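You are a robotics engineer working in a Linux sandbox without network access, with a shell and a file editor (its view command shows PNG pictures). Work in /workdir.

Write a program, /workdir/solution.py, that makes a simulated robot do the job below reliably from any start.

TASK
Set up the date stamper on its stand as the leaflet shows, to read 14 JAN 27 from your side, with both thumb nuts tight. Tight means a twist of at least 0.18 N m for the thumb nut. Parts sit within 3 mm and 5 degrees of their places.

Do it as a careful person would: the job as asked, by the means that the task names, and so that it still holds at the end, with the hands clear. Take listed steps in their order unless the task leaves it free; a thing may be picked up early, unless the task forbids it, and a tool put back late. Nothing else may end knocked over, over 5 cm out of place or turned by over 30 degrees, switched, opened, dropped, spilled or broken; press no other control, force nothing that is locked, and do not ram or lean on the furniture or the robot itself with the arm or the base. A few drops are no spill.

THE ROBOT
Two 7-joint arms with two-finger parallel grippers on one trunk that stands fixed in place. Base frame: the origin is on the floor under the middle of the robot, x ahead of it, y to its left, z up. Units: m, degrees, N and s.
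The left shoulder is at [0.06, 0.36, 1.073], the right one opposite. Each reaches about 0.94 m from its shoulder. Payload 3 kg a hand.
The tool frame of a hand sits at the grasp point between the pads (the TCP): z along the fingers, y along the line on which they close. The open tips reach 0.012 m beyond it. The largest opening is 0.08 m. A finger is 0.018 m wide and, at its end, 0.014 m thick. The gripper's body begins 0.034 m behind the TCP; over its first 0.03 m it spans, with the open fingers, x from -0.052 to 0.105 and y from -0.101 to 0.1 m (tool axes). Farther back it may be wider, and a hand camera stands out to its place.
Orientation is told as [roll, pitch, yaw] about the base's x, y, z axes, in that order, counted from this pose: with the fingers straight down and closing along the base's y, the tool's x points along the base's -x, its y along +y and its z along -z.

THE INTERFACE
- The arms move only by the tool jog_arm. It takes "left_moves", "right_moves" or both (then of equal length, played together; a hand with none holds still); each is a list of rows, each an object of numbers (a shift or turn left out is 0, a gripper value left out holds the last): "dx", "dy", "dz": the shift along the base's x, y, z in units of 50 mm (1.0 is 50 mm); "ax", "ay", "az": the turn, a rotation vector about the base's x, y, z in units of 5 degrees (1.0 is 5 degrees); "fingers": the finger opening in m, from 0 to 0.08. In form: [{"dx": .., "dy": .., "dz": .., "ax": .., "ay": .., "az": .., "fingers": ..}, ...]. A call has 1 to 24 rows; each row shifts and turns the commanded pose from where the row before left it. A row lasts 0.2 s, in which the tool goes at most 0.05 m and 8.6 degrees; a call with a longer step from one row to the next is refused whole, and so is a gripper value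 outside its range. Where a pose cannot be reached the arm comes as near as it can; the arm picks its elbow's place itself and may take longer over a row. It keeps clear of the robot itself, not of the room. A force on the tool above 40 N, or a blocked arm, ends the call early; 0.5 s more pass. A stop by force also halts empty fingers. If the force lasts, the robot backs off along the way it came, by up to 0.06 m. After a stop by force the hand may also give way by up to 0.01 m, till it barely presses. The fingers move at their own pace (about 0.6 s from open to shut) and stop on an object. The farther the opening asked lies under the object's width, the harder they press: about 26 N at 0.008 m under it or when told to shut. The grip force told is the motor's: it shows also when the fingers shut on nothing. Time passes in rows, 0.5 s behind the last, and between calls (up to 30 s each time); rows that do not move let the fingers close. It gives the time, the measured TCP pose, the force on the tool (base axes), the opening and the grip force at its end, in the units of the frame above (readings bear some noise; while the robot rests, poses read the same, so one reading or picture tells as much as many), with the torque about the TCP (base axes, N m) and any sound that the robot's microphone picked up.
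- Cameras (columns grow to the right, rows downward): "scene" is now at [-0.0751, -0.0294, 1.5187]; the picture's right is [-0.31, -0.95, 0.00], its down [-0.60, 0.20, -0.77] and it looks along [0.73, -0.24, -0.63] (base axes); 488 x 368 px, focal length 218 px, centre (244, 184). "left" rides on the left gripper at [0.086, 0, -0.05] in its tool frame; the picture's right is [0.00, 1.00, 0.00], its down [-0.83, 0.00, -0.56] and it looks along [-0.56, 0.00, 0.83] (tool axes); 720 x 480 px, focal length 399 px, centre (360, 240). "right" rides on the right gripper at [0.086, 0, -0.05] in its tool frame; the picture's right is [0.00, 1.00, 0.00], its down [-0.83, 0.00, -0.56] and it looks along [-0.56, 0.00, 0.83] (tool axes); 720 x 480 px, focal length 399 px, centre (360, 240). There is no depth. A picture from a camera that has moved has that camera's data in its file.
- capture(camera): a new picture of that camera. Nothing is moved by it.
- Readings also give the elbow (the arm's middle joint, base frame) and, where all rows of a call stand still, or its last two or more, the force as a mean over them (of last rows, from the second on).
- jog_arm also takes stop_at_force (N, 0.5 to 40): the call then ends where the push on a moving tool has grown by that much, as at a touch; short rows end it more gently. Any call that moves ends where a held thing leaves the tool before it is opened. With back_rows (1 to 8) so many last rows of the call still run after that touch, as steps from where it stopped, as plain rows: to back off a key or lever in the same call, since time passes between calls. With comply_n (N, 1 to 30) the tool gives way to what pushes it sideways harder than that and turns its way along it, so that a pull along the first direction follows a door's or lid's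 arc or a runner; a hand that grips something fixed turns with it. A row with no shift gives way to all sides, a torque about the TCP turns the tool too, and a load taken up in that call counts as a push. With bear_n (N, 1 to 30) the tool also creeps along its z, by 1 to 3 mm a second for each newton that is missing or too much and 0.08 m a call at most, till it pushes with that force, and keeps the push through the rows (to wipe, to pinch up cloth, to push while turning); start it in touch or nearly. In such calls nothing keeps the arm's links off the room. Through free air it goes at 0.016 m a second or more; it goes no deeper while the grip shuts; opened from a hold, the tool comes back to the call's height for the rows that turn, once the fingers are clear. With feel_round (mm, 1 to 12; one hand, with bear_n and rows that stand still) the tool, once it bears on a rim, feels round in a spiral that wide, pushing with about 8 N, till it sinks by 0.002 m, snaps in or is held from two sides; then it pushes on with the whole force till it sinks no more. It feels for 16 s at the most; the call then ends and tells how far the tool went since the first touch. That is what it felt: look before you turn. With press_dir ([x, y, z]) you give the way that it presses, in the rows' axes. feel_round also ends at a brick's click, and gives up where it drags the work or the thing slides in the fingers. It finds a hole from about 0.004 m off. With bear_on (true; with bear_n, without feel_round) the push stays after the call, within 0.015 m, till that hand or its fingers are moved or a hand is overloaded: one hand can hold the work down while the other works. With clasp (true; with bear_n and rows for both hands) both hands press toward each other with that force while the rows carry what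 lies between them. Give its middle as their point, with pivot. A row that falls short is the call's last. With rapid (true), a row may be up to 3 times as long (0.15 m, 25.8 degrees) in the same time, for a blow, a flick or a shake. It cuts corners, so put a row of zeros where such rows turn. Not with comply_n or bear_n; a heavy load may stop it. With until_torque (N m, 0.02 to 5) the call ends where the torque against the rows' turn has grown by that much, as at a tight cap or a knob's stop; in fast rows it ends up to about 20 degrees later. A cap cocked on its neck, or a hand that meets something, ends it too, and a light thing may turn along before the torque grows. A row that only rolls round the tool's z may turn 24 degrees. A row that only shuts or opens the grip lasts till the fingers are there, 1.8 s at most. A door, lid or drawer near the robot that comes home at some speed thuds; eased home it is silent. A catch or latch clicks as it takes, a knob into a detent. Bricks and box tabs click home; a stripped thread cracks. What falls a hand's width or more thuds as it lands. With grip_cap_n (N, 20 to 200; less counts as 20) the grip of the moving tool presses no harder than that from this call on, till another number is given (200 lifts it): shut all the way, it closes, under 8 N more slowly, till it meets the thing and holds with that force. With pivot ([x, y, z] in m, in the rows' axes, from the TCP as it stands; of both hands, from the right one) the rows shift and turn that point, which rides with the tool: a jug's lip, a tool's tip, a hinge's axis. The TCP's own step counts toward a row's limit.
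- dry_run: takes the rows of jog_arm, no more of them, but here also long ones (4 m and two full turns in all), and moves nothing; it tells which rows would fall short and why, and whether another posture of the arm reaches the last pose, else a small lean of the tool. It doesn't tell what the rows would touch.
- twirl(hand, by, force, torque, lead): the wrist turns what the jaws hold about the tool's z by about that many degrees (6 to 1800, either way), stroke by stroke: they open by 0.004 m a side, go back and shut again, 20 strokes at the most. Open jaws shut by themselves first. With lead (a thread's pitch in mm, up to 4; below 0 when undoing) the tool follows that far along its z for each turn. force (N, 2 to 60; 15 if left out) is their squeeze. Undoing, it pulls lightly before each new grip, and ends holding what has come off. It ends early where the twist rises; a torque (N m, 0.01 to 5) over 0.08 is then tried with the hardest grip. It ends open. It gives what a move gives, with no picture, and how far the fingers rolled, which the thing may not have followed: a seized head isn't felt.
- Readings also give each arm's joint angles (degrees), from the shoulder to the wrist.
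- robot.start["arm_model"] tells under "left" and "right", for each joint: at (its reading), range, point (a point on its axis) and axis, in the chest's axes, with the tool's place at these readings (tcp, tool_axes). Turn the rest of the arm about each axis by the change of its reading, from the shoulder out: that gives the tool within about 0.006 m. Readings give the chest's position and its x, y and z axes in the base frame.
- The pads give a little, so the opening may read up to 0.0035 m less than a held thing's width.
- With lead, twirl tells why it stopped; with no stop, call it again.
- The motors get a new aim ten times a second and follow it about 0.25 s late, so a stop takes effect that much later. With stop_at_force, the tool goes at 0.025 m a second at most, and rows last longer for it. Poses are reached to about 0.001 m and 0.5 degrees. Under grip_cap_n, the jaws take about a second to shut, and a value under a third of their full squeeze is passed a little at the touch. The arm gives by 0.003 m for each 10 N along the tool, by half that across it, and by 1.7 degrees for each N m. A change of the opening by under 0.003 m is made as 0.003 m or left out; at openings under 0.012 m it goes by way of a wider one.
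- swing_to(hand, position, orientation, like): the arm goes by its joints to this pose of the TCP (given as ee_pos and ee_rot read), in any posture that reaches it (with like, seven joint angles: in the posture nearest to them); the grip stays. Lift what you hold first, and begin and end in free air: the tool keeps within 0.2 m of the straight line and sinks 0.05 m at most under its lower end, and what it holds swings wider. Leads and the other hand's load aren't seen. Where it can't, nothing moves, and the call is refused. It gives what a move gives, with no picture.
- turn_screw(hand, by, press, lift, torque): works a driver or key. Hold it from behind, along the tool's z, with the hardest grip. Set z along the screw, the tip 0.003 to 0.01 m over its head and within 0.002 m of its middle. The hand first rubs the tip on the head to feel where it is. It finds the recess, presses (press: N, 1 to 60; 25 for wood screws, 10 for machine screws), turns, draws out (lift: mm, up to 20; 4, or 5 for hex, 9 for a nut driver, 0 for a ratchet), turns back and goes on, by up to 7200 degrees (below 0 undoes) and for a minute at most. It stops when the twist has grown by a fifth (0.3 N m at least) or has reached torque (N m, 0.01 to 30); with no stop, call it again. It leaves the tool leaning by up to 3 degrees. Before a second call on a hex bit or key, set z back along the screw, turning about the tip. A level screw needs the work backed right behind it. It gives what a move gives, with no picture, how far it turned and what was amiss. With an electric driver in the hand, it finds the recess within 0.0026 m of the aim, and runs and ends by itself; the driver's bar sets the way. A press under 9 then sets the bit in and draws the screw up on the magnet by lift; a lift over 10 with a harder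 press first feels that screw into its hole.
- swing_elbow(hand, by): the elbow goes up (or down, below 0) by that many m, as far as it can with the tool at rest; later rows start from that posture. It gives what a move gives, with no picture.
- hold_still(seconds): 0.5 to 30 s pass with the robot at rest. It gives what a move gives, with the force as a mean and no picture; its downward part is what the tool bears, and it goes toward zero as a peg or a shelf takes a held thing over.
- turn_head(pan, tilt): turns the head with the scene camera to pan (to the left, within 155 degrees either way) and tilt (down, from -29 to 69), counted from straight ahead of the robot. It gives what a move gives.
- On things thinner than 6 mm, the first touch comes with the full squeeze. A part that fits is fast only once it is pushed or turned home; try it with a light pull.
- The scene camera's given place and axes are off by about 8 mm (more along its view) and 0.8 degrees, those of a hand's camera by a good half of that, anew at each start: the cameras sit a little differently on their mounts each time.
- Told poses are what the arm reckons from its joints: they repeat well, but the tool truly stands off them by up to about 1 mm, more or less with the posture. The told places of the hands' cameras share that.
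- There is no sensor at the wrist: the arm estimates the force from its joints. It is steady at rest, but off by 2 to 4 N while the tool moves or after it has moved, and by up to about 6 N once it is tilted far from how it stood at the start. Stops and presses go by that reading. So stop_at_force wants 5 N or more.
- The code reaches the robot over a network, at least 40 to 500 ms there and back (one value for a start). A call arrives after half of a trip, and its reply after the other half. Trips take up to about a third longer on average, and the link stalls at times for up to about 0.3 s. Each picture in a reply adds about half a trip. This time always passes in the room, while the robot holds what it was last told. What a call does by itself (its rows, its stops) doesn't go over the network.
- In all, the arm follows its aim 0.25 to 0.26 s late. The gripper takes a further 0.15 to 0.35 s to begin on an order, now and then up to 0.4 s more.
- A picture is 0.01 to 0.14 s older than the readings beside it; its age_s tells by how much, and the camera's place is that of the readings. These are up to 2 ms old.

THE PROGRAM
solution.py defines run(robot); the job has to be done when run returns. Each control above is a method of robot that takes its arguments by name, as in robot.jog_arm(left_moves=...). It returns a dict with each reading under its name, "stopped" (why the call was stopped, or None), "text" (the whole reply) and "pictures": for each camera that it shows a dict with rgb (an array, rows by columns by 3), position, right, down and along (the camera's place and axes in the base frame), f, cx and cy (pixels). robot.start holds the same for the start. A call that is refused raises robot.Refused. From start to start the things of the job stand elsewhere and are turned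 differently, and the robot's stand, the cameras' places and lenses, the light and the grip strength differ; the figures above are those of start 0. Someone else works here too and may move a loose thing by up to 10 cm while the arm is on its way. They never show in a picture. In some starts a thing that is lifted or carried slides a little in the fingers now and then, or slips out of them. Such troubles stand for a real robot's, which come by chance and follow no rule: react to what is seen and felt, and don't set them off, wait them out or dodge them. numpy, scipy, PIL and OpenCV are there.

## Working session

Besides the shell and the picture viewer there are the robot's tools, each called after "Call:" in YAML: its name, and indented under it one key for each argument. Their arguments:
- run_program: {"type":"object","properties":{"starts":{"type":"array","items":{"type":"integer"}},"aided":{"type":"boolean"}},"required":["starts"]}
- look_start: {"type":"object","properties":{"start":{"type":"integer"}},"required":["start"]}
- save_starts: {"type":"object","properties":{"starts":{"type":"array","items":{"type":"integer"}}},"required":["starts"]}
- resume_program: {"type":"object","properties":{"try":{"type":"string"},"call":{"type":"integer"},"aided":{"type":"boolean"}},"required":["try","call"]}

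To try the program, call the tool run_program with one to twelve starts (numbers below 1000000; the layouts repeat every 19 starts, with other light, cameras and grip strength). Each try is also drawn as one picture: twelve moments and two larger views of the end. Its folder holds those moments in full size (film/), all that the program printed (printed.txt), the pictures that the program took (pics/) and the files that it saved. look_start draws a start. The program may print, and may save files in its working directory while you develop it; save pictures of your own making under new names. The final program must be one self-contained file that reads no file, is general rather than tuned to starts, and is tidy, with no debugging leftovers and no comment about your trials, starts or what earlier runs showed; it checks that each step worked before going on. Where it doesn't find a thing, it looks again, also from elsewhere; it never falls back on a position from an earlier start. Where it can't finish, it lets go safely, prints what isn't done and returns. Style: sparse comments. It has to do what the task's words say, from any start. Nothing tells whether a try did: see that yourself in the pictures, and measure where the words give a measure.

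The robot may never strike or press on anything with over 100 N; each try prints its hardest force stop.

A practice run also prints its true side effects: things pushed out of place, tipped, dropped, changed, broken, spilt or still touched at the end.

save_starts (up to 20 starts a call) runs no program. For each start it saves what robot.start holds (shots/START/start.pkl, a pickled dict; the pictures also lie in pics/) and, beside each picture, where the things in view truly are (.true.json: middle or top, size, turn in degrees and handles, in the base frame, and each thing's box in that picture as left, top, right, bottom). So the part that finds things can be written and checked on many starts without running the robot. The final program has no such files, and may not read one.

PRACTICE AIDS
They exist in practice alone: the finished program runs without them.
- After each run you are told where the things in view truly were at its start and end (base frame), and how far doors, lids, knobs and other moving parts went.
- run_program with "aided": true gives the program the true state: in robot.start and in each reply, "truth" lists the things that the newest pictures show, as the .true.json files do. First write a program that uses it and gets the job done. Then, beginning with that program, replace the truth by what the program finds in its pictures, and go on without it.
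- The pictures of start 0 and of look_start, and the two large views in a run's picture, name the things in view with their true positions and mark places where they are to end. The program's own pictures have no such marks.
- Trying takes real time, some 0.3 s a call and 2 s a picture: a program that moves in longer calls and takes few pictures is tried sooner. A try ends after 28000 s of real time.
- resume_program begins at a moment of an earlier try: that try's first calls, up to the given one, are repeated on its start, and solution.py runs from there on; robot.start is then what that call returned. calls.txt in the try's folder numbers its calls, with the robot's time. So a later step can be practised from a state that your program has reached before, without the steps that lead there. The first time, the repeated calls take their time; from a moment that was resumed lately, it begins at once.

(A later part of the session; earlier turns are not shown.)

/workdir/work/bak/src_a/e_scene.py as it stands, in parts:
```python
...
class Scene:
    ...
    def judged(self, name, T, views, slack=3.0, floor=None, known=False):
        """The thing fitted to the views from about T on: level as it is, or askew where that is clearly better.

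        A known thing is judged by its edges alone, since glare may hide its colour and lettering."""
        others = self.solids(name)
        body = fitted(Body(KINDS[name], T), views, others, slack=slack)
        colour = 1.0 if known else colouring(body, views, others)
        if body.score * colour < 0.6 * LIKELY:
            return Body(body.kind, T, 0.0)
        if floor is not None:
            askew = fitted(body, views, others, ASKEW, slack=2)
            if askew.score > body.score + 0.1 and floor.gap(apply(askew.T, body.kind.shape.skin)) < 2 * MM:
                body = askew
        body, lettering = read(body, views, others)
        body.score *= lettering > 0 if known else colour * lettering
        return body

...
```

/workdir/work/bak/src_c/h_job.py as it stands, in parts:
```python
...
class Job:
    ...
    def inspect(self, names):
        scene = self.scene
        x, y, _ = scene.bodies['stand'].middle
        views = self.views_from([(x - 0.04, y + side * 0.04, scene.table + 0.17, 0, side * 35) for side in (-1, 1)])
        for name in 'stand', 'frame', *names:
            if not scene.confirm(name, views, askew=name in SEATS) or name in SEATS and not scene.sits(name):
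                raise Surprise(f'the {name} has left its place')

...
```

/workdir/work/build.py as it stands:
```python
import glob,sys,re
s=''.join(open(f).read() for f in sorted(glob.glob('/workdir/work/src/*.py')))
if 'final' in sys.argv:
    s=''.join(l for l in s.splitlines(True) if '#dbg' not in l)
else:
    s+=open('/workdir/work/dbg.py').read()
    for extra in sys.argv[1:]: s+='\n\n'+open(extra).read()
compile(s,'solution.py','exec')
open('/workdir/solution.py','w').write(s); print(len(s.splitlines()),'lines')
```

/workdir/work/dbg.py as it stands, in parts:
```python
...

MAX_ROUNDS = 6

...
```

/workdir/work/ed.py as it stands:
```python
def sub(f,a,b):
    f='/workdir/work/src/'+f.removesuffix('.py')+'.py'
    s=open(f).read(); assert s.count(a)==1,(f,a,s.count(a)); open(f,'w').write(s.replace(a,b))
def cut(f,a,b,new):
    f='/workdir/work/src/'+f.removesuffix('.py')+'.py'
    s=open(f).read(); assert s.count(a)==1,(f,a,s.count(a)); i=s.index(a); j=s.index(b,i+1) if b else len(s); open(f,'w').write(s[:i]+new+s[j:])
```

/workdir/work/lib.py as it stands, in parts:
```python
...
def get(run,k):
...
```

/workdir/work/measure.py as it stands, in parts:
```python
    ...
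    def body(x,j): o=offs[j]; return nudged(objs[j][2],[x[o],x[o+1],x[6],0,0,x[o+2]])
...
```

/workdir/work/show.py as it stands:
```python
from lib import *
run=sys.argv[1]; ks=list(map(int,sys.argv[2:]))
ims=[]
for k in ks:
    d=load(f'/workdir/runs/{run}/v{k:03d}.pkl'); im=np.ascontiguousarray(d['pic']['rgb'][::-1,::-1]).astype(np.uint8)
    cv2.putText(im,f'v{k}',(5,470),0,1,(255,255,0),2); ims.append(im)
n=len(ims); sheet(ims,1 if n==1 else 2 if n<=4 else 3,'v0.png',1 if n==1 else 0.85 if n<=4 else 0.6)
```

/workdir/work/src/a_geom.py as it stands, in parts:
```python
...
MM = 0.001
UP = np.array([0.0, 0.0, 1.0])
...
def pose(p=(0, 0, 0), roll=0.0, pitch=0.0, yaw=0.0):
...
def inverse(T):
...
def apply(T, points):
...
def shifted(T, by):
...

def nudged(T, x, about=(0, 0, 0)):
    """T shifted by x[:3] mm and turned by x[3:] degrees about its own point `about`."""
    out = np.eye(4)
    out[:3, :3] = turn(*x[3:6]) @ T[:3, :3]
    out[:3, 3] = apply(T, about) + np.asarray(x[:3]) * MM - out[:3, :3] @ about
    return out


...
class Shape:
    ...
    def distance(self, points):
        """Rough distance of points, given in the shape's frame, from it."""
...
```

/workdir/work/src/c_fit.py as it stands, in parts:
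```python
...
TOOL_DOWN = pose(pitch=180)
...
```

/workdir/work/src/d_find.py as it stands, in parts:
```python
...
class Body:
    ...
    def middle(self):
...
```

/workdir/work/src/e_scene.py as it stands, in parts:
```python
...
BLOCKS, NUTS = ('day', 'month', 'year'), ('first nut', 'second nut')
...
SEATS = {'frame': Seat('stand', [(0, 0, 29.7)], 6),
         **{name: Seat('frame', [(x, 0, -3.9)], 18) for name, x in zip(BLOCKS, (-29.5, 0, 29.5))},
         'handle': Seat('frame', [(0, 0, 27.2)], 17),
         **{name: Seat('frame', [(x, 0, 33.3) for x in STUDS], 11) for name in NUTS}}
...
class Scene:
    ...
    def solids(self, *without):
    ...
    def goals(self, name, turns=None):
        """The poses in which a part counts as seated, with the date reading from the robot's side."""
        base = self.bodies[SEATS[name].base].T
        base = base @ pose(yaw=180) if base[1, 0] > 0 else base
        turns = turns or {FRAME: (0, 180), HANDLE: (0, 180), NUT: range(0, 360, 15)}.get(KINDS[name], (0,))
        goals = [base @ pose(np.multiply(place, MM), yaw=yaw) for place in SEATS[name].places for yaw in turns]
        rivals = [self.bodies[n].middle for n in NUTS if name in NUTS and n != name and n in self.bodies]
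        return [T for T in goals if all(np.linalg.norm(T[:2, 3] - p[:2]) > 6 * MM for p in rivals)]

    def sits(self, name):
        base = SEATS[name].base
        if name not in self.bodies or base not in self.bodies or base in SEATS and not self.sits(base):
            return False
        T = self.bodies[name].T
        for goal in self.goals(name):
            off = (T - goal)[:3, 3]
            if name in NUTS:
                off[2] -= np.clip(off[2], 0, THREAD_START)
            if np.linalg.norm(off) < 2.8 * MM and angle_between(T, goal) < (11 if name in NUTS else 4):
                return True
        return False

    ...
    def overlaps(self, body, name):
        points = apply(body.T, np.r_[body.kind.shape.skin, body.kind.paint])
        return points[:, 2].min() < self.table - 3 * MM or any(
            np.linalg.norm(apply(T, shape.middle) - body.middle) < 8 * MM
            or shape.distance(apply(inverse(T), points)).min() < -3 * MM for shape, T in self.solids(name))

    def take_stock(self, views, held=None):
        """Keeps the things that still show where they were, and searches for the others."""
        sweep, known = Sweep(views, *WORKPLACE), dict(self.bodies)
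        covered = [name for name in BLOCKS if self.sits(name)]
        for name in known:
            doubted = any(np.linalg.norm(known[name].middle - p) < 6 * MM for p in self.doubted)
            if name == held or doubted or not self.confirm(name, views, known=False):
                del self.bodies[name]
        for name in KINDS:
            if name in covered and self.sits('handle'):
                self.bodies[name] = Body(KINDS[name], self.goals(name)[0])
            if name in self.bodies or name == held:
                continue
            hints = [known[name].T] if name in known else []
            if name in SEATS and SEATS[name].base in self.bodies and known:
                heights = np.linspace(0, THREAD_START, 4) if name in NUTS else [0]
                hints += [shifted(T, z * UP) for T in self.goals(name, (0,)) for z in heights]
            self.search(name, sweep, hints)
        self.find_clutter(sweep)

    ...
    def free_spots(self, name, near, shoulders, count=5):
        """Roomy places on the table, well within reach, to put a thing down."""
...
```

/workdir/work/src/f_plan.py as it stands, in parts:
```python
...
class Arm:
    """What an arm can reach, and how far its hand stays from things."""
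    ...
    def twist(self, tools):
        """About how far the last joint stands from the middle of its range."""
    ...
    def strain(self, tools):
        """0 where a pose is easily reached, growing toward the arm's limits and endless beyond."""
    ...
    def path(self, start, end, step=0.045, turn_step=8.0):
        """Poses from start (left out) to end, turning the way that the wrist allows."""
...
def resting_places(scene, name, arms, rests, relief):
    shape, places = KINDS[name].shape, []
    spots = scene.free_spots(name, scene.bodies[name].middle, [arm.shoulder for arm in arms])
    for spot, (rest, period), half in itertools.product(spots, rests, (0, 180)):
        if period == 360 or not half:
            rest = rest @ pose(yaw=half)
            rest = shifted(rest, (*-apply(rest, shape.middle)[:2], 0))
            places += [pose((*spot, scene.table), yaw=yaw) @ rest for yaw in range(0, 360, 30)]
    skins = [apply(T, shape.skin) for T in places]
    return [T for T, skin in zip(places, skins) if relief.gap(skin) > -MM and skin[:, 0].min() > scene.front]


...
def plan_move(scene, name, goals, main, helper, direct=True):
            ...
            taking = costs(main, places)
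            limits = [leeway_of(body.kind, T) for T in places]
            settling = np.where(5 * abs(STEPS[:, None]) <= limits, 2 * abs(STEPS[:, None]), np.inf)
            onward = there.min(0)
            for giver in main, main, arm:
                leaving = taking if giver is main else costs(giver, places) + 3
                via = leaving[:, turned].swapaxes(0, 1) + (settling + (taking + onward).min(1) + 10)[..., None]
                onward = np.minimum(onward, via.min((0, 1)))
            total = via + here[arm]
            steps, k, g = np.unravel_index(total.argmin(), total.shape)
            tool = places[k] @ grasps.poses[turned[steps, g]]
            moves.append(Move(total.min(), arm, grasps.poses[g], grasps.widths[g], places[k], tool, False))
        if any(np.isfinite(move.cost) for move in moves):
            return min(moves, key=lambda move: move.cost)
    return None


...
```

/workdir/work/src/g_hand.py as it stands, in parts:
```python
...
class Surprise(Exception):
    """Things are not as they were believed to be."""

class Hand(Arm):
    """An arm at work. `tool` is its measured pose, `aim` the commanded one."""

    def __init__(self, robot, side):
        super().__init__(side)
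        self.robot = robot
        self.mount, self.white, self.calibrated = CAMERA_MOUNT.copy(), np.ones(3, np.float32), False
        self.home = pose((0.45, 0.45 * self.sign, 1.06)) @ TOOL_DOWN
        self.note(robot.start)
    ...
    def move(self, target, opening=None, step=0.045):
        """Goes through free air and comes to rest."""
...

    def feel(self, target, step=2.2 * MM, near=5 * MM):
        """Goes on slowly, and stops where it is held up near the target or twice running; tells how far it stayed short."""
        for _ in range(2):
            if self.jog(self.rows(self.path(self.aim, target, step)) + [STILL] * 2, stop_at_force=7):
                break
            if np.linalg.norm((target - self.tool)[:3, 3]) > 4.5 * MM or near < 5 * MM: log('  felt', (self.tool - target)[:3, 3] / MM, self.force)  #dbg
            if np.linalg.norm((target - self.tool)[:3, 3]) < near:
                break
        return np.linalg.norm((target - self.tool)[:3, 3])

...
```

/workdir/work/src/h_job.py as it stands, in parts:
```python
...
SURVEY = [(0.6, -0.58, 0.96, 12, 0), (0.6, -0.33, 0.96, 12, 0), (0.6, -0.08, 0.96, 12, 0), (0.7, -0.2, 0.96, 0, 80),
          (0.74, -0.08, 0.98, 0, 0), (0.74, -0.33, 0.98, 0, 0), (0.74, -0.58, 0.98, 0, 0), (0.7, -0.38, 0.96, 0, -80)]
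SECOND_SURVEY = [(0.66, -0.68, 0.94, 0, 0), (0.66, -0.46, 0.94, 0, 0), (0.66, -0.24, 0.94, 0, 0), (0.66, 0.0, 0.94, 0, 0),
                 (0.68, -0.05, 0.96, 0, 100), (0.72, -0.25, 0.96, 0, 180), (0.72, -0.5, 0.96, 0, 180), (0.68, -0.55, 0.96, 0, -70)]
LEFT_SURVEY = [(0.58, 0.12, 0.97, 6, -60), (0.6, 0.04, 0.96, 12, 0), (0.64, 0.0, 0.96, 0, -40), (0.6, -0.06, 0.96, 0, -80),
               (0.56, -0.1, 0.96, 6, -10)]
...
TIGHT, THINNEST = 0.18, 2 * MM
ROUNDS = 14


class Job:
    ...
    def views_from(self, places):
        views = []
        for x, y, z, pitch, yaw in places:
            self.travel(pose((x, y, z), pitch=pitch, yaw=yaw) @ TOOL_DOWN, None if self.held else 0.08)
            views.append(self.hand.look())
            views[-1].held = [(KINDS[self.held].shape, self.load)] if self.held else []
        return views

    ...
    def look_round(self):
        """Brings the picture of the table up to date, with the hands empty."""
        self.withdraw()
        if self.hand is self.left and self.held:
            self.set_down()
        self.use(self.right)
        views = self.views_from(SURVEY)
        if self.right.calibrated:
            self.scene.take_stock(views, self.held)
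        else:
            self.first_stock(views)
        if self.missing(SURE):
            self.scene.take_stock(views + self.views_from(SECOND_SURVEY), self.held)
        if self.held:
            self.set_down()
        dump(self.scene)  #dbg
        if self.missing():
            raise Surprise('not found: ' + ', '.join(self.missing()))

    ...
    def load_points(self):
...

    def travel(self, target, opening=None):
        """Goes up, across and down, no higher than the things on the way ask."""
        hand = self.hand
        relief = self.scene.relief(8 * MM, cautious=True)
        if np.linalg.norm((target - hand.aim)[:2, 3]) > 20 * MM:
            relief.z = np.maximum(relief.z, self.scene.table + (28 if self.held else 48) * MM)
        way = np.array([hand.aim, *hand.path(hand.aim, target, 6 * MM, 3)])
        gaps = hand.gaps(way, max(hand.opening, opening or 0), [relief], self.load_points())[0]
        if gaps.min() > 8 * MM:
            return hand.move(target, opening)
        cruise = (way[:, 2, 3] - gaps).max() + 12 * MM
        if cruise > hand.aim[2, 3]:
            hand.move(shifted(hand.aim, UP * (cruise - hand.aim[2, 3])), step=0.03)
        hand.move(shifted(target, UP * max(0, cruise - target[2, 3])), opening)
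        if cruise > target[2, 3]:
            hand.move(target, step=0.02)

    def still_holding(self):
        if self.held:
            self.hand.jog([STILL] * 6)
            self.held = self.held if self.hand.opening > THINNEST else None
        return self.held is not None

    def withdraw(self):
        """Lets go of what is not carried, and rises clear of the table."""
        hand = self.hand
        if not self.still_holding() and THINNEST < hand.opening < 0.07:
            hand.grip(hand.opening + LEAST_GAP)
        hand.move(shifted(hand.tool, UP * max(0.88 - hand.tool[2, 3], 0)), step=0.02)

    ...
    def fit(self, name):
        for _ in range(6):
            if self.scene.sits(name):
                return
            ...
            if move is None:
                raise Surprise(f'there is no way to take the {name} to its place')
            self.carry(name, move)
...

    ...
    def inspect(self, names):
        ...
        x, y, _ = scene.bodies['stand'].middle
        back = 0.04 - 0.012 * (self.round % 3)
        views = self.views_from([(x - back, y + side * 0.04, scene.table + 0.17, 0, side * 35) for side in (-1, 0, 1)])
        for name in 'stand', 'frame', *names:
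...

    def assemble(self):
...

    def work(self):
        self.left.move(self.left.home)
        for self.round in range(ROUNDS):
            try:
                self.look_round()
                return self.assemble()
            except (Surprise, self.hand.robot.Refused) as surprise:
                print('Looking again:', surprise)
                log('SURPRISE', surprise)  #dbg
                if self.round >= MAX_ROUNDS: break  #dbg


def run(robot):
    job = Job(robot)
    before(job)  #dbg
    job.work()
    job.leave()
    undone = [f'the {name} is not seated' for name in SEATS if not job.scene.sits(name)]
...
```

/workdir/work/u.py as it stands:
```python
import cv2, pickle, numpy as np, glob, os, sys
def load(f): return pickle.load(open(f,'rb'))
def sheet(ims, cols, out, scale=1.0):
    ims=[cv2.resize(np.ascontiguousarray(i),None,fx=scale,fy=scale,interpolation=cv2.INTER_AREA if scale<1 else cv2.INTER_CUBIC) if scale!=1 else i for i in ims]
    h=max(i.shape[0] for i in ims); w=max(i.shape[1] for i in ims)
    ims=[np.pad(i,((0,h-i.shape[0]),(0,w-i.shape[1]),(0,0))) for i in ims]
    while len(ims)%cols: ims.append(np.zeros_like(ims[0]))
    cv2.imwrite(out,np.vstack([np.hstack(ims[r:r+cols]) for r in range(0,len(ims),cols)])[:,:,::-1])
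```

View /workdir/work/v0.png

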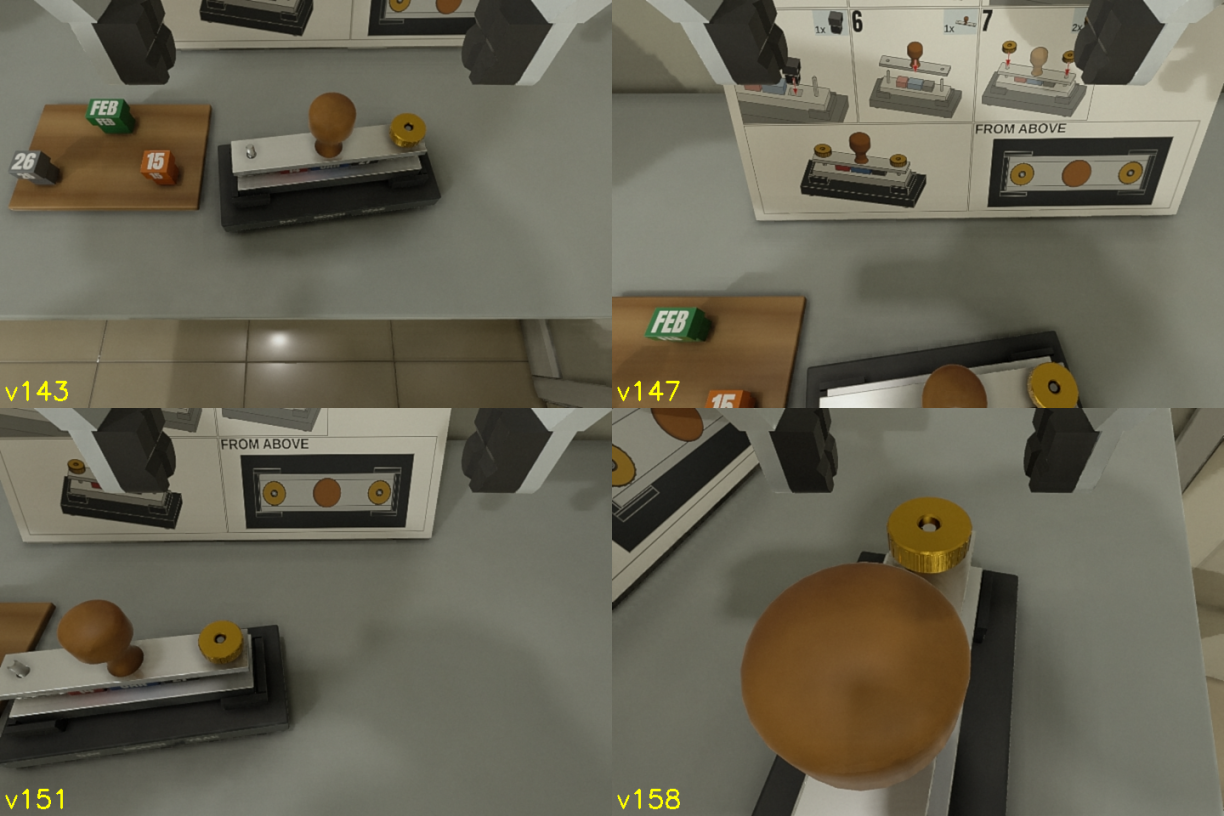

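```bash
cd /workdir/work; cat > e1.py <<'E'
from ed import *
cut('e_scene',"        rivals = [self.bodies[n].middle","    def sits(","""        return [T for T in goals if name not in NUTS or self.nut_on(T) in (name, None)]

    def nut_on(self, seat):
        offsets = {name: self.bodies[name].middle - seat[:3, 3] for name in NUTS if name in self.bodies}
        near = [name for name, off in offsets.items() if np.linalg.norm(off[:2]) < 6 * MM]
        return min(near, key=lambda name: abs(offsets[name][2] - 9 * MM), default=None)

""")
cut('e_scene',"        return points[:, 2].min() < self.table - 3","    def take_stock","""        others = self.solids(name)
        depths = np.max([self.table - points[:, 2], *[-shape.distance(apply(inverse(T), points)) for shape, T in others]], 0)
        return (depths.max() > 3 * MM or np.mean(depths > 1.2 * MM) > 0.15
                or any(np.linalg.norm(apply(T, shape.middle) - body.middle) < 8 * MM for shape, T in others))

""")
sub('f_plan',"""    spots = scene.free_spots(name, scene.bodies[name].middle, [arm.shoulder for arm in arms])
""","""    middle = scene.bodies[name].middle
    spots = [middle[:2], *scene.free_spots(name, middle, [arm.shoulder for arm in arms], 4)]
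""")
sub('f_plan',"""            total = via + here[arm]
""","""            away = [np.linalg.norm(apply(T, body.kind.shape.middle)[:2] - body.middle[:2]) > 10 * MM for T in places]
            total = via + here[arm] + 4 * np.array(away)[:, None]
""")
cut('h_job',"    def travel(","    def still_holding",'''    def travel(self, target, opening=None):
        """Goes up, across and down, no higher than the things on the way ask. A load stays low while it can."""
        hand = self.hand
        relief = self.scene.relief(8 * MM, cautious=True)
        if np.linalg.norm((target - hand.aim)[:2, 3]) > 20 * MM:
            relief.z = np.maximum(relief.z, self.scene.table + (28 if self.held else 48) * MM)
        way = np.array([hand.aim, *hand.path(hand.aim, target, 6 * MM, 3)])
        gaps = hand.gaps(way, max(hand.opening, opening or 0), [relief], self.load_points())[0]
        heights = way[:, 2, 3] - gaps + 12 * MM
        low = max(heights[0], hand.aim[2, 3])
        free = np.argmax(heights > low + 4 * MM) - 3
        if self.held and free > 0 and np.linalg.norm((way[free] - hand.aim)[:2, 3]) > 40 * MM:
            hand.rise(low)
            hand.move(at_height(way[free], low), step=0.03)
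            self.travel(target)
        elif gaps.min() > 8 * MM:
            hand.move(target, opening)
        else:
            hand.rise(heights.max())
            hand.move(at_height(target, max(heights.max(), target[2, 3])), opening, 0.03 if self.held else 0.045)
            if heights.max() > target[2, 3]:
                hand.move(target, step=0.02)

''')
sub('g_hand',"    def feel(",'''    def rise(self, height):
        if height > self.aim[2, 3]:
            self.move(at_height(self.aim, height), step=0.025)

    def feel(''')
sub('a_geom',"def nudged(","""def at_height(T, z):
    return shifted(T, (z - T[2, 3]) * UP)


def nudged(""")
sub('h_job',"hand.move(shifted(hand.tool, UP * max(0.88 - hand.tool[2, 3], 0)), step=0.02)","hand.move(at_height(hand.tool, max(0.88, hand.tool[2, 3])), step=0.02)")
sub('g_hand','''class Hand(Arm):''','''class Stuck(Surprise):
    """A part is missing, or lies where it cannot be taken."""


class Hand(Arm):''')
sub('h_job',"raise Surprise('not found: '","raise Stuck('not found: '")
sub('h_job',"raise Surprise(f'there is no way to take","raise Stuck(f'there is no way to take")
cut('h_job',"    def work(self)","def run(robot)",'''    def work(self):
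        self.left.move(self.left.home)
        stuck = 0
        for self.round in range(ROUNDS):
            try:
                self.look_round()
                return self.assemble()
            except (Surprise, self.hand.robot.Refused) as surprise:
                print('Trouble:', surprise)
                log('SURPRISE', surprise)  #dbg
                stuck = stuck + 1 if isinstance(surprise, Stuck) else 0
                if stuck == PATIENCE:
                    return
                if self.round >= MAX_ROUNDS: break  #dbg


''')
sub('h_job',"ROUNDS = 14\n","ROUNDS, PATIENCE = 30, 4\n")
sub('h_job',"""        views = []
        for x, y, z, pitch, yaw in places:
            self.travel(pose((x, y, z), pitch=pitch, yaw=yaw) @ TOOL_DOWN, None if self.held else 0.08)
""","""        \"\"\"Pictures from about those places, a little differently in each round.\"\"\"
        views, vary = [], (0, 1, -1)[self.round % 3]
        for x, y, z, pitch, yaw in places:
            tool = pose((x - 0.015 * abs(vary), y + 0.015 * vary, z), pitch=pitch, yaw=yaw + 8 * vary) @ TOOL_DOWN
            self.travel(tool, None if self.held else 0.08)
""")
sub('h_job',"""        back = 0.04 - 0.012 * (self.round % 3)
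        views = self.views_from([(x - back,""","""        views = self.views_from([(x - 0.04,""")
E
python3 e1.py; sed -i 's/^MAX_ROUNDS = 6/MAX_ROUNDS = 16/' dbg.py; python3 t9.py "025_start41:first nut" "025_start41:second nut" "025_start51:first nut"; python3 t3.py
cat > t13.py <<'E'
from lib import *
def log(*a): pass
d,v,j,sc=get('028_start70',158)
for n in sc.bodies: print(n,sc.overlaps(sc.bodies[n],n), n in SEATS and sc.sits(n))
del sc.bodies['second nut']
for n in sc.bodies:
    b=sc.bodies[n]; points = apply(b.T, np.r_[b.kind.shape.skin, b.kind.paint])
    depths = np.max([sc.table - points[:, 2], *[-shape.distance(apply(inverse(T), points)) for shape, T in sc.solids(n)]], 0); print(n,sc.overlaps(b,n),round(depths.max()*1000,1),np.mean(depths>1.2*MM).round(2))
a=Arm('right');l=Arm('left')
for arm,P in ((a,SURVEY+SECOND_SURVEY),(l,LEFT_SURVEY)):
  for vary in (0,1,-1):
    T=np.array([pose((x - 0.015 * abs(vary), y + 0.015 * vary, z), pitch=pitch, yaw=yaw + 8 * vary) @ TOOL_DOWN for x,y,z,pitch,yaw in P]); print(vary,arm.strain(T).round(1),arm.twist(T).round())
E
python3 t13.py
```

```text
025_start41:first nut
    right 86.0 w 26 lean 5 -> 5 [ 0.77 -0.56  0.74] let go at 180 rest 180 8s
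    right 60.0 w 26 lean 50 -> 25 [ 0.71 -0.57  0.74] let go at 105 rest 90 17s
    right 21.9 w 26 lean 50 -> 25 [ 0.71 -0.56  0.73] let go at 15 rest 0 20s
    right 0.0 w 26 lean 0 -> 0 [ 0.75 -0.25  0.79] let go at 0 rest 0 22s
025_start41:second nut
    right 60.6 w 26 lean 50 -> 25 [ 0.7  -0.52  0.74] let go at 105 rest 90 10s
    right 21.9 w 26 lean 50 -> 25 [ 0.7  -0.52  0.73] let go at 15 rest 0 14s
    right 0.0 w 26 lean 0 -> 0 [ 0.75 -0.25  0.79] let go at 0 rest 0 16s
025_start51:first nut
    right 37.8 w 12 lean 10 -> 10 [ 0.77 -0.56  0.74] let go at 90 rest 90 9s
    right 22.5 w 26 lean 50 -> 25 [ 0.77 -0.57  0.73] let go at 15 rest 0 12s
    right 0.6 w 26 lean 0 -> 0 [ 0.68 -0.4   0.79] let go at 0 rest 0 14s
0 3.5s day right c17 lean 20 rest 0; month c4 z32; year c5 z32;
1 3.7s day right c20 lean 35 rest 0; year c6 z32;
2 3.8s frame c6 z15; month right c23 lean 45 rest 0; year right c19 lean 20 rest 0;
3 3.9s day c4 z32; month c5 z32; year right c20 lean 20 rest 0;
4 3.5s frame c7 z15; month NONE year left c22 lean 10 rest 0; second nut c4 z18;
5 3.6s frame c5 z15; day right c15 lean 5 rest 0; year right c19 lean 20 rest 0; year c5 z32;
6 2.8s year c5 z32;
7 3.5s month right c18 lean 25 rest 0; year c5 z32;
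8 4.8s frame c5 z15; day right c13 lean 10 rest 0; month right c15 lean 0 rest 0; year right c20 lean 15 rest 0;
9 3.3s month c4 z32; year right c21 lean 30 rest 0;
10 3.6s month left c22 lean 20 rest 0; year c6 z32;
11 5.1s frame c7 z15; day right c18 lean 20 rest 0; year right c15 lean 15 rest 0; handle right c15 lean 10 rest 0;
12 2.3s frame c6 z15; year c6 z32; second nut c4 z18;
13 4.6s day right c19 lean 25 rest 0; month right c15 lean 0 rest 0; year right c21 lean 15 rest 0; second nut c5 z18;
14 3.7s day right c20 lean 35 rest 0; year right c21 lean 35 rest 0;
15 3.3s month right c22 lean 40 rest 0;
16 4.0s frame c4 z15; handle right c25 lean 65 rest 0;
17 4.4s frame c5 z15; day c5 z32; month left c30 lean 55 rest 0; handle right c17 lean 15 rest 0; first nut c6 z18;
18 3.9s frame c10 z18; day c7 z32; month right c21 lean 25 rest 0; year right c20 lean 0 rest 0;
leaflet False False
stand False False
board False False
spare day False False
spare month False False
spare year False False
frame True True
handle True True
first nut True True
day False True
month False True
second nut True False
year False True
leaflet False -0.0 0.0
stand False -0.1 0.0
board False 0.1 0.0
spare day False 0.0 0.0
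spare month False -0.0 0.0
spare year False -0.0 0.0
frame False 2.3 0.03
handle False 2.4 0.0
first nut False 2.4 0.1
day False -0.2 0.0
month False -0.0 0.0
year False -0.1 0.0
0 [0.  0.  0.  0.  0.  0.  0.  0.  0.  0.  0.  0.  0.  0.  1.5 0. ] [ -23.  -48.  -72.   21.  -67.  -48.  -27. -123.  -17.  -36.  -56.  -76.   28.  126.  147.  -98.]
1 [0.  0.  0.  0.  0.  0.  0.  0.  0.  0.  0.  0.  0.  0.  2.4 0. ] [ -16.  -42.  -66.   27.  -61.  -41.  -20. -117.   -9.  -29.  -50.  -70.   35.  132.  154.  -91.]
-1 [0.  0.  0.  0.  0.  0.  0.  0.  0.  0.  0.  0.  0.  0.  0.7 0. ] [ -29.  -54.  -79.   14.  -75.  -54.  -34. -130.  -23.  -42.  -63.  -84.   21.  119.  141. -104.]
0 [0. 0. 0. 0. 0.] [10. 75. 37.  3. 77.]
1 [0. 0. 0. 0. 0.] [17. 82. 44. 11. 85.]
-1 [0. 0. 0. 0. 0.] [ 4. 69. 31. -3. 71.]
```

```bash
cd /workdir/work; python3 - <<'E'
from ed import *
sub('e_scene',"np.mean(depths > 1.2 * MM) > 0.15","np.mean(depths > 1.2 * MM) > 0.2")
from lib import *
for k in (150,158):
    d,v,j,sc=get('028_start70',k); n='second nut'; b=sc.bodies[n]; points = apply(b.T, np.r_[b.kind.shape.skin, b.kind.paint])
    depths = np.max([sc.table - points[:, 2], *[-shape.distance(apply(inverse(T), points)) for shape, T in sc.solids(n)]], 0); print(n,sc.overlaps(b,n),round(depths.max()*1000,1),np.mean(depths>1.2*MM).round(2))
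E
python3 build.py
```

```text
second nut False 2.7 0.14
second nut True 2.8 0.48
1748 lines
```

Call:
run_program:
  starts: [71,72,73,74,75,76]

```text
start 71: the program ran to its end; ended at 971 s after 607 calls; force stops 0; side effects: none; picture: runs/029_start71/film.png
truly, at the start (base frame, m): stamp stand middle [0.756, -0.347, 0.747], turned -98.0 degrees; type frame middle [0.635, -0.381, 0.752], turned 118.0 degrees; month block middle [0.603, -0.062, 0.745], turned 9.0 degrees; day block middle [0.836, -0.016, 0.745], turned -11.0 degrees; year block middle [0.8, -0.194, 0.745], turned 137.0 degrees; stamp handle middle [0.634, -0.537, 0.757], turned -40.0 degrees; thumb nut middle [0.603, -0.219, 0.736], turned 19.0 degrees; thumb nut middle [0.688, -0.657, 0.736], turned -53.0 degrees; pressing arm middle [0.625, 0.196, 0.751], turned -90.0 degrees; year block middle [0.672, -0.04, 0.753], turned -90.0 degrees; timer knob middle [0.74, 0.12, 0.738], turned -55.0 degrees; day block middle [0.672, -0.15, 0.753], turned -90.0 degrees; type board middle [0.7, -0.095, 0.734], turned -90.0 degrees; hinge pin middle [0.749, 0.21, 0.755], turned -90.0 degrees; month block middle [0.727, -0.095, 0.753], turned -90.0 degrees; pin rest middle [0.749, 0.21, 0.743], turned -90.0 degrees
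truly, at the end (base frame, m): stamp stand middle [0.756, -0.347, 0.747], turned -98.0 degrees; type frame middle [0.756, -0.346, 0.782], turned -98.0 degrees; month block middle [0.757, -0.346, 0.772], turned -98.0 degrees; day block middle [0.761, -0.317, 0.771], turned -98.0 degrees; year block middle [0.753, -0.376, 0.771], turned -98.0 degrees; stamp handle middle [0.757, -0.346, 0.814], turned 82.0 degrees; thumb nut middle [0.765, -0.287, 0.8], turned 96.0 degrees; thumb nut middle [0.748, -0.406, 0.799], turned -75.0 degrees; heating strip middle [0.62, 0.455, 0.748], turned -90.0 degrees; strip rest middle [0.62, 0.455, 0.738], turned -90.0 degrees; insulating bar middle [0.615, 0.665, 0.736], turned -90.0 degrees; pressing arm middle [0.625, 0.196, 0.751], turned -90.0 degrees; sealing machine body middle [0.76, 0.41, 0.781], turned -90.0 degrees
Trouble: the month does not go home
Trouble: the month does not go home
The stamper is set up, and both nuts are tight.

start 72: the program ran to its end; ended at 976 s after 559 calls; force stops 0; side effects: none; picture: runs/029_start72/film.png
truly, at the start (base frame, m): stamp stand middle [0.768, -0.326, 0.747], turned -90.0 degrees; type frame middle [0.6, -0.367, 0.752], turned -91.0 degrees; month block middle [0.855, 0.009, 0.745], turned 9.0 degrees; day block middle [0.781, -0.166, 0.745], turned 146.0 degrees; year block middle [0.661, -0.251, 0.745], turned -59.0 degrees; stamp handle middle [0.692, -0.635, 0.757], turned 89.0 degrees; thumb nut middle [0.679, -0.373, 0.736], turned 9.0 degrees; thumb nut middle [0.769, -0.49, 0.736], turned -19.0 degrees; day block middle [0.672, -0.15, 0.753], turned -90.0 degrees; pressing arm middle [0.625, 0.196, 0.751], turned -90.0 degrees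; year block middle [0.672, -0.04, 0.753], turned -90.0 degrees; type board middle [0.7, -0.095, 0.734], turned -90.0 degrees; month block middle [0.727, -0.095, 0.753], turned -90.0 degrees
truly, at the end (base frame, m): stamp stand middle [0.768, -0.326, 0.747], turned -90.0 degrees; type frame middle [0.768, -0.326, 0.782], turned -90.0 degrees; month block middle [0.768, -0.326, 0.771], turned -90.0 degrees; day block middle [0.768, -0.296, 0.771], turned -90.0 degrees; year block middle [0.768, -0.355, 0.771], turned -90.0 degrees; stamp handle middle [0.768, -0.326, 0.814], turned -90.0 degrees; thumb nut middle [0.768, -0.266, 0.8], turned -152.0 degrees; thumb nut middle [0.768, -0.386, 0.799], turned 53.0 degrees; heating strip middle [0.62, 0.455, 0.748], turned -90.0 degrees; strip rest middle [0.62, 0.455, 0.738], turned -90.0 degrees; insulating bar middle [0.615, 0.665, 0.736], turned -90.0 degrees; pressing arm middle [0.625, 0.196, 0.751], turned -90.0 degrees; sealing machine body middle [0.76, 0.41, 0.781], turned -90.0 degrees
Trouble: something is in the way of the month
Trouble: the month is not where it was
Trouble: the arm was stopped (stopped in row 4 (right hand): the held thing left the tool; the commanded pose is now the measured one)
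Trouble: the handle is not where it was
The stamper is set up, and both nuts are tight.

start 73: the program ran to its end; ended at 772 s after 449 calls; force stops 0; side effects: none; picture: runs/029_start73/film.png
truly, at the start (base frame, m): stamp stand middle [0.751, -0.354, 0.747], turned -87.0 degrees; type frame middle [0.64, -0.333, 0.752], turned 114.0 degrees; month block middle [0.713, 0.037, 0.753], turned 99.0 degrees; day block middle [0.747, -0.159, 0.745], turned 179.0 degrees; year block middle [0.69, -0.176, 0.745], turned -54.0 degrees; stamp handle middle [0.913, -0.577, 0.757], turned -118.0 degrees; thumb nut middle [0.625, -0.476, 0.736], turned -84.0 degrees; thumb nut middle [0.708, -0.523, 0.736], turned -63.0 degrees; year block middle [0.665, 0.003, 0.753], turned -82.0 degrees; day block middle [0.681, -0.106, 0.753], turned -82.0 degrees; month block middle [0.727, -0.043, 0.753], turned -82.0 degrees; type board middle [0.7, -0.047, 0.734], turned -82.0 degrees; pressing arm middle [0.625, 0.196, 0.751], turned -90.0 degrees; timer knob middle [0.74, 0.12, 0.738], turned -55.0 degrees; hinge pin middle [0.749, 0.21, 0.755], turned -90.0 degrees; pin rest middle [0.749, 0.21, 0.743], turned -90.0 degrees
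truly, at the end (base frame, m): stamp stand middle [0.751, -0.354, 0.747], turned -87.0 degrees; type frame middle [0.751, -0.354, 0.782], turned -87.0 degrees; month block middle [0.752, -0.354, 0.771], turned -87.0 degrees; day block middle [0.75, -0.324, 0.771], turned -87.0 degrees; year block middle [0.753, -0.383, 0.771], turned -87.0 degrees; stamp handle middle [0.751, -0.353, 0.814], turned 93.0 degrees; thumb nut middle [0.754, -0.414, 0.799], turned 39.0 degrees; thumb nut middle [0.748, -0.294, 0.799], turned -9.0 degrees; heating strip middle [0.62, 0.455, 0.748], turned -90.0 degrees; strip rest middle [0.62, 0.455, 0.738], turned -90.0 degrees; insulating bar middle [0.615, 0.665, 0.736], turned -90.0 degrees; pressing arm middle [0.625, 0.196, 0.751], turned -90.0 degrees; sealing machine body middle [0.76, 0.41, 0.781], turned -90.0 degrees
Trouble: the first nut is not where it was
The stamper is set up, and both nuts are tight.

start 74: the program ran to its end; ended at 909 s after 550 calls; force stops 0; side effects: none; picture: runs/029_start74/film.png
truly, at the start (base frame, m): stamp stand middle [0.673, -0.436, 0.747], turned 83.0 degrees; type frame middle [0.589, -0.185, 0.752], turned 76.0 degrees; month block middle [0.84, -0.006, 0.745], turned -70.0 degrees; day block middle [0.595, -0.019, 0.745], turned -55.0 degrees; year block middle [0.703, -0.263, 0.745], turned 17.0 degrees; stamp handle middle [0.84, -0.553, 0.757], turned -6.0 degrees; thumb nut middle [0.589, -0.506, 0.736], turned 154.0 degrees; thumb nut middle [0.692, -0.653, 0.736], turned -111.0 degrees; year block middle [0.672, -0.04, 0.753], turned -90.0 degrees; day block middle [0.672, -0.15, 0.753], turned -90.0 degrees; type board middle [0.7, -0.095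, 0.734], turned -90.0 degrees; month block middle [0.727, -0.095, 0.753], turned -90.0 degrees; pressing arm middle [0.625, 0.196, 0.751], turned -90.0 degrees; timer knob middle [0.74, 0.12, 0.738], turned -55.0 degrees; hinge pin middle [0.749, 0.21, 0.755], turned -90.0 degrees; pin rest middle [0.749, 0.21, 0.743], turned -90.0 degrees
truly, at the end (base frame, m): stamp stand middle [0.673, -0.436, 0.747], turned 83.0 degrees; type frame middle [0.673, -0.436, 0.782], turned -97.0 degrees; month block middle [0.673, -0.436, 0.771], turned -96.0 degrees; day block middle [0.676, -0.406, 0.771], turned -97.0 degrees; year block middle [0.67, -0.465, 0.771], turned -97.0 degrees; stamp handle middle [0.673, -0.436, 0.814], turned 84.0 degrees; thumb nut middle [0.666, -0.495, 0.799], turned 142.0 degrees; thumb nut middle [0.679, -0.376, 0.8], turned 74.0 degrees; heating strip middle [0.62, 0.455, 0.748], turned -90.0 degrees; strip rest middle [0.62, 0.455, 0.738], turned -90.0 degrees; pressing arm middle [0.625, 0.196, 0.751], turned -90.0 degrees; sealing machine body middle [0.76, 0.41, 0.781], turned -90.0 degrees
Trouble: the arm was stopped (stopped in row 4 (right hand): the held thing left the tool; the commanded pose is now the measured one)
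The stamper is set up, and both nuts are tight.

start 75: the program ran to its end; ended at 896 s after 479 calls; force stops 0; side effects: none; picture: runs/029_start75/film.png
truly, at the start (base frame, m): stamp stand middle [0.776, -0.299, 0.747], turned -92.0 degrees; type frame middle [0.633, -0.271, 0.752], turned 165.0 degrees; month block middle [0.831, -0.019, 0.745], turned 101.0 degrees; day block middle [0.594, -0.081, 0.745], turned 94.0 degrees; year block middle [0.681, -0.056, 0.753], turned -86.0 degrees; stamp handle middle [0.709, -0.641, 0.757], turned 28.0 degrees; thumb nut middle [0.611, -0.411, 0.736], turned -31.0 degrees; thumb nut middle [0.734, -0.44, 0.736], turned 51.0 degrees; year block middle [0.663, -0.011, 0.753], turned -88.0 degrees; pressing arm middle [0.625, 0.196, 0.751], turned -90.0 degrees; timer knob middle [0.74, 0.12, 0.738], turned -55.0 degrees; hinge pin middle [0.749, 0.21, 0.755], turned -90.0 degrees; pin rest middle [0.749, 0.21, 0.743], turned -90.0 degrees; month block middle [0.72, -0.065, 0.753], turned -88.0 degrees; type board middle [0.693, -0.065, 0.734], turned -88.0 degrees; day block middle [0.667, -0.121, 0.753], turned -88.0 degrees
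truly, at the end (base frame, m): stamp stand middle [0.776, -0.299, 0.747], turned -92.0 degrees; type frame middle [0.776, -0.298, 0.782], turned -92.0 degrees; month block middle [0.776, -0.298, 0.771], turned -92.0 degrees; day block middle [0.776, -0.269, 0.771], turned -92.0 degrees; year block middle [0.775, -0.328, 0.771], turned -92.0 degrees; stamp handle middle [0.775, -0.298, 0.814], turned -92.0 degrees; thumb nut middle [0.774, -0.358, 0.799], turned 85.0 degrees; heating strip middle [0.62, 0.455, 0.748], turned -90.0 degrees; strip rest middle [0.62, 0.455, 0.738], turned -90.0 degrees; insulating bar middle [0.615, 0.665, 0.736], turned -90.0 degrees; pressing arm middle [0.625, 0.196, 0.751], turned -90.0 degrees; sealing machine body middle [0.76, 0.41, 0.781], turned -90.0 degrees
Trouble: the handle is not where it was
The stamper is set up, and both nuts are tight.

start 76: the program ran to its end; ended at 828 s after 447 calls; force stops 0; side effects: none; picture: runs/029_start76/film.png
truly, at the start (base frame, m): stamp stand middle [0.744, -0.331, 0.747], turned -93.0 degrees; type frame middle [0.605, -0.297, 0.752], turned -98.0 degrees; month block middle [0.589, -0.167, 0.745], turned 14.0 degrees; day block middle [0.79, -0.163, 0.745], turned 52.0 degrees; year block middle [0.633, 0.037, 0.745], turned 150.0 degrees; stamp handle middle [0.751, -0.576, 0.757], turned -56.0 degrees; thumb nut middle [0.619, -0.559, 0.736], turned 52.0 degrees; thumb nut middle [0.626, -0.442, 0.736], turned -9.0 degrees; year block middle [0.672, -0.04, 0.753], turned -90.0 degrees; pressing arm middle [0.625, 0.196, 0.751], turned -90.0 degrees; day block middle [0.672, -0.15, 0.753], turned -90.0 degrees; type board middle [0.7, -0.095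, 0.734], turned -90.0 degrees; month block middle [0.727, -0.095, 0.753], turned -90.0 degrees; timer knob middle [0.74, 0.12, 0.738], turned -55.0 degrees; hinge pin middle [0.749, 0.21, 0.755], turned -90.0 degrees; pin rest middle [0.749, 0.21, 0.743], turned -90.0 degrees
truly, at the end (base frame, m): stamp stand middle [0.744, -0.331, 0.747], turned -93.0 degrees; type frame middle [0.744, -0.331, 0.782], turned -93.0 degrees; month block middle [0.744, -0.331, 0.771], turned -93.0 degrees; day block middle [0.746, -0.301, 0.771], turned -93.0 degrees; year block middle [0.743, -0.36, 0.771], turned -93.0 degrees; stamp handle middle [0.745, -0.33, 0.814], turned 87.0 degrees; thumb nut middle [0.747, -0.271, 0.799], turned 137.0 degrees; thumb nut middle [0.741, -0.391, 0.799], turned 87.0 degrees; heating strip middle [0.62, 0.455, 0.748], turned -90.0 degrees; strip rest middle [0.62, 0.455, 0.738], turned -90.0 degrees; insulating bar middle [0.615, 0.665, 0.736], turned -90.0 degrees; pressing arm middle [0.625, 0.196, 0.751], turned -90.0 degrees; sealing machine body middle [0.76, 0.41, 0.781], turned -90.0 degrees
Trouble: the first nut is not where it was
The stamper is set up, and both nuts are tight.
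```

```bash
cd /workdir/runs; ls 029_start75/film | tail -3; sed -n '/MONTH/,/YEAR/p' 029_start71/log.txt | grep -v "confirm \(leaf\|stand\|board\|handle\|first\|second\|spare\|year\)" | cut -c1-150 | awk 'NR<=34 || /MONTH|SURP|sunk|hand|grip/' | head -70; echo; grep -B8 "SURPRISE something" 029_start72/log.txt | cut -c1-150; grep "MONTH\|down" 029_start72/log.txt
```

```text
09_585s.png
10_808s.png
11_896s.png
v26 MONTH 3.81 right lean 0.00 0.02 seat
v27     confirm month 0.65 [ 0.49 -0.2  -0.  ] 0.01
v28     confirm month 0.68 [ 0.21 -0.07 -0.  ] 0.32
v28   grip 19.90 42.70 [ 2.2 -1.2  0.9]
v29   in hand 0.59 [-0.95 -0.06  0.02] 0.85
v30     held 0.66 [ 0.08 -0.05  0.07] 0.32 0.53 [ 1.11 -0.03 -0.53] 4.11
v31     held 0.53 [-0.   -0.04 -0.02] 0.08 0.47 [ 0.99 -0.01 -0.65] 3.67
v31     confirm frame 0.69 [-0.49 -0.09  0.  ] 0.38
v32     held 0.40 [-0.    0.12  0.67] 0.15 0.52 [1.28 0.15 2.82] 4.72
v32     confirm frame 0.68 [-0.08 -0.07  0.  ] 0.05
v32   felt [ 0.56 -0.21  7.88] [0.1 0.1 0.6]
v32   felt [ 0.16 -0.21  7.78] [0.4 0.3 0.2]
v32   sunk [ 0.16 -0.21  4.28] [0.4 0.3 0.2]
v33     held 0.53 [ 0.01 -0.06 -0.13] 0.03 0.53 [ 0.04 -0.06 -0.09] 0.12
v33     confirm frame 0.70 [ 0.44  0.38 -0.  ] 0.57
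v33   felt [ 0.3  -0.11  8.21] [ 3.1  1.4 -0.4]
v33   felt [ 0.   -0.11  8.11] [3.3 1.6 1.1]
v33   sunk [ 0.   -0.11  4.61] [3.3 1.6 1.1]
v34     held 0.51 [0.06 0.04 0.05] 0.26 0.51 [0.1  0.05 0.08] 0.39
v34     confirm frame 0.73 [0.14 0.5  0.01] 0.03
v34   felt [-0.11 -0.23 10.76] [ 0.5 -0.6 -0.6]
v34   felt [-0.31 -0.53 10.26] [ 0.  -0.9 -1.8]
v34   sunk [ 0.39 -0.53  6.76] [ 0.  -0.9 -1.8]
v35     held 0.54 [ 0.06 -0.06  0.06] 0.22 0.54 [ 0.09 -0.06  0.07] 0.32
v35     confirm frame 0.72 [ 0.33 -0.03  0.01] 0.38
v35   felt [0.51 0.18 6.7 ] [ 1.1  0.1 -0.3]
v35   felt [0.31 0.08 6.8 ] [1.8 0.4 0.4]
v35   sunk [-0.39  0.08  3.3 ] [1.8 0.4 0.4]
v36     held 0.50 [0.03 0.1  0.  ] 0.11 0.50 [0.05 0.1  0.02] 0.18
v36     confirm frame 0.72 [-0.26  0.09  0.01] 0.08
v36   felt [ 0.11 -0.97  8.6 ] [ 1.3 -1.2 -0.6]
v36   felt [ 0.11 -1.07  7.5 ] [ 0.1 -3.  -0.1]
v36   sunk [ 0.11 -0.37  4.  ] [ 0.1 -3.  -0.1]
v36   short by [-0.49  1.73  0.1 ] 0.44 [-23.6, 49.3, 27.9, 91.1, -21.3, 44.8, -71.0] [ 0.6  1.  -2.8]
v37   sunk [ 0.37 -0.35  2.4 ] [ 2.9 -0.1 -1.3]
v37 SURPRISE the month does not go home
v46 table 729.42 front 0.55 leaflet 0.75; stand 0.71; board 0.65; handle 0.60; first nut 0.66; second nut 0.66; spare day 0.72; spare month 0.83; year
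v46 MONTH 1.17 right lean 5.51 0.03 seat
v48   grip 19.90 43.70 [ 2.7 -0.8  1.6]
v49   in hand 0.46 [ 0.13 -0.21  0.49] 0.60
v52   sunk [-0.1  -0.04 18.3 ] [2.2 0.1 0.7]
v53   sunk [ 0.2   0.24 18.04] [ 0.2 -0.3 -0.8]
v54   sunk [ 0.76 -0.56 18.13] [ 2.3 -0.5 -0.5]
v55   sunk [-0.55 -0.09 17.84] [ 3.1  0.1 -1. ]
v56   sunk [ 0.    1.09 18.25] [ 2.2  0.9 -0.1]
v57   sunk [-0.49 -1.6   9.3 ] [ 0.  -2.3  0.3]
v57 SURPRISE the month does not go home
v66 table 729.42 front 0.55 leaflet 0.73; stand 0.82; board 0.65; handle 0.60; first nut 0.67; second nut 0.63; spare day 0.75; spare month 0.85; year
v66 MONTH 2.62 right lean 0.57 0.06 seat
v68   grip 19.90 43.20 [ 0.6 -0.1  0. ]
v69   in hand 0.50 [0.46 0.15 0.05] 0.92
v72   sunk [ 0.23 -0.28  0.41] [ 2.7 -0.1 -0.4]

v21 MONTH 21.74 right lean 40.00 40.00 [ 0.7  -0.47  0.73]
v22     confirm month 0.65 [ 0.65  0.16 -0.  ] 0.77
v23     confirm month 0.70 [-0.23  0.19 -0.  ] 0.13
v23   grip 20.80 29.80 [-0.3  0.5  1.5]
v24   in hand 0.64 [-0.44 -0.06 -0.32] 0.42
v25     held 0.36 [0.09 0.33 0.61] 0.41 0.37 [0.17 0.32 0.75] 0.80
v25   felt [ 0.4  -0.84 17.4 ] [-0.1  1.1  3.5]
v25   felt [ 0.   -0.74 17.4 ] [-2.5  2.1  2. ]
v25 SURPRISE something is in the way of the month
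v21 MONTH 21.74 right lean 40.00 40.00 [ 0.7  -0.47  0.73]
v33   down [-0.16  0.35  9.39] [1.1 2.5 2.7]
v42 MONTH 16.32 right lean 28.00 55.00 [ 0.7  -0.47  0.73]
v46   down [0.6  0.36 1.66] [-0.6  2.2  2. ]
v47 MONTH 0.58 right lean 0.00 0.05 seat
```

```bash
cd /workdir/work; n=$(ls ../runs/029_start75/v*.pkl | wc -l); python3 show.py 029_start75 $((n-2))
```

```text
(no output)
```

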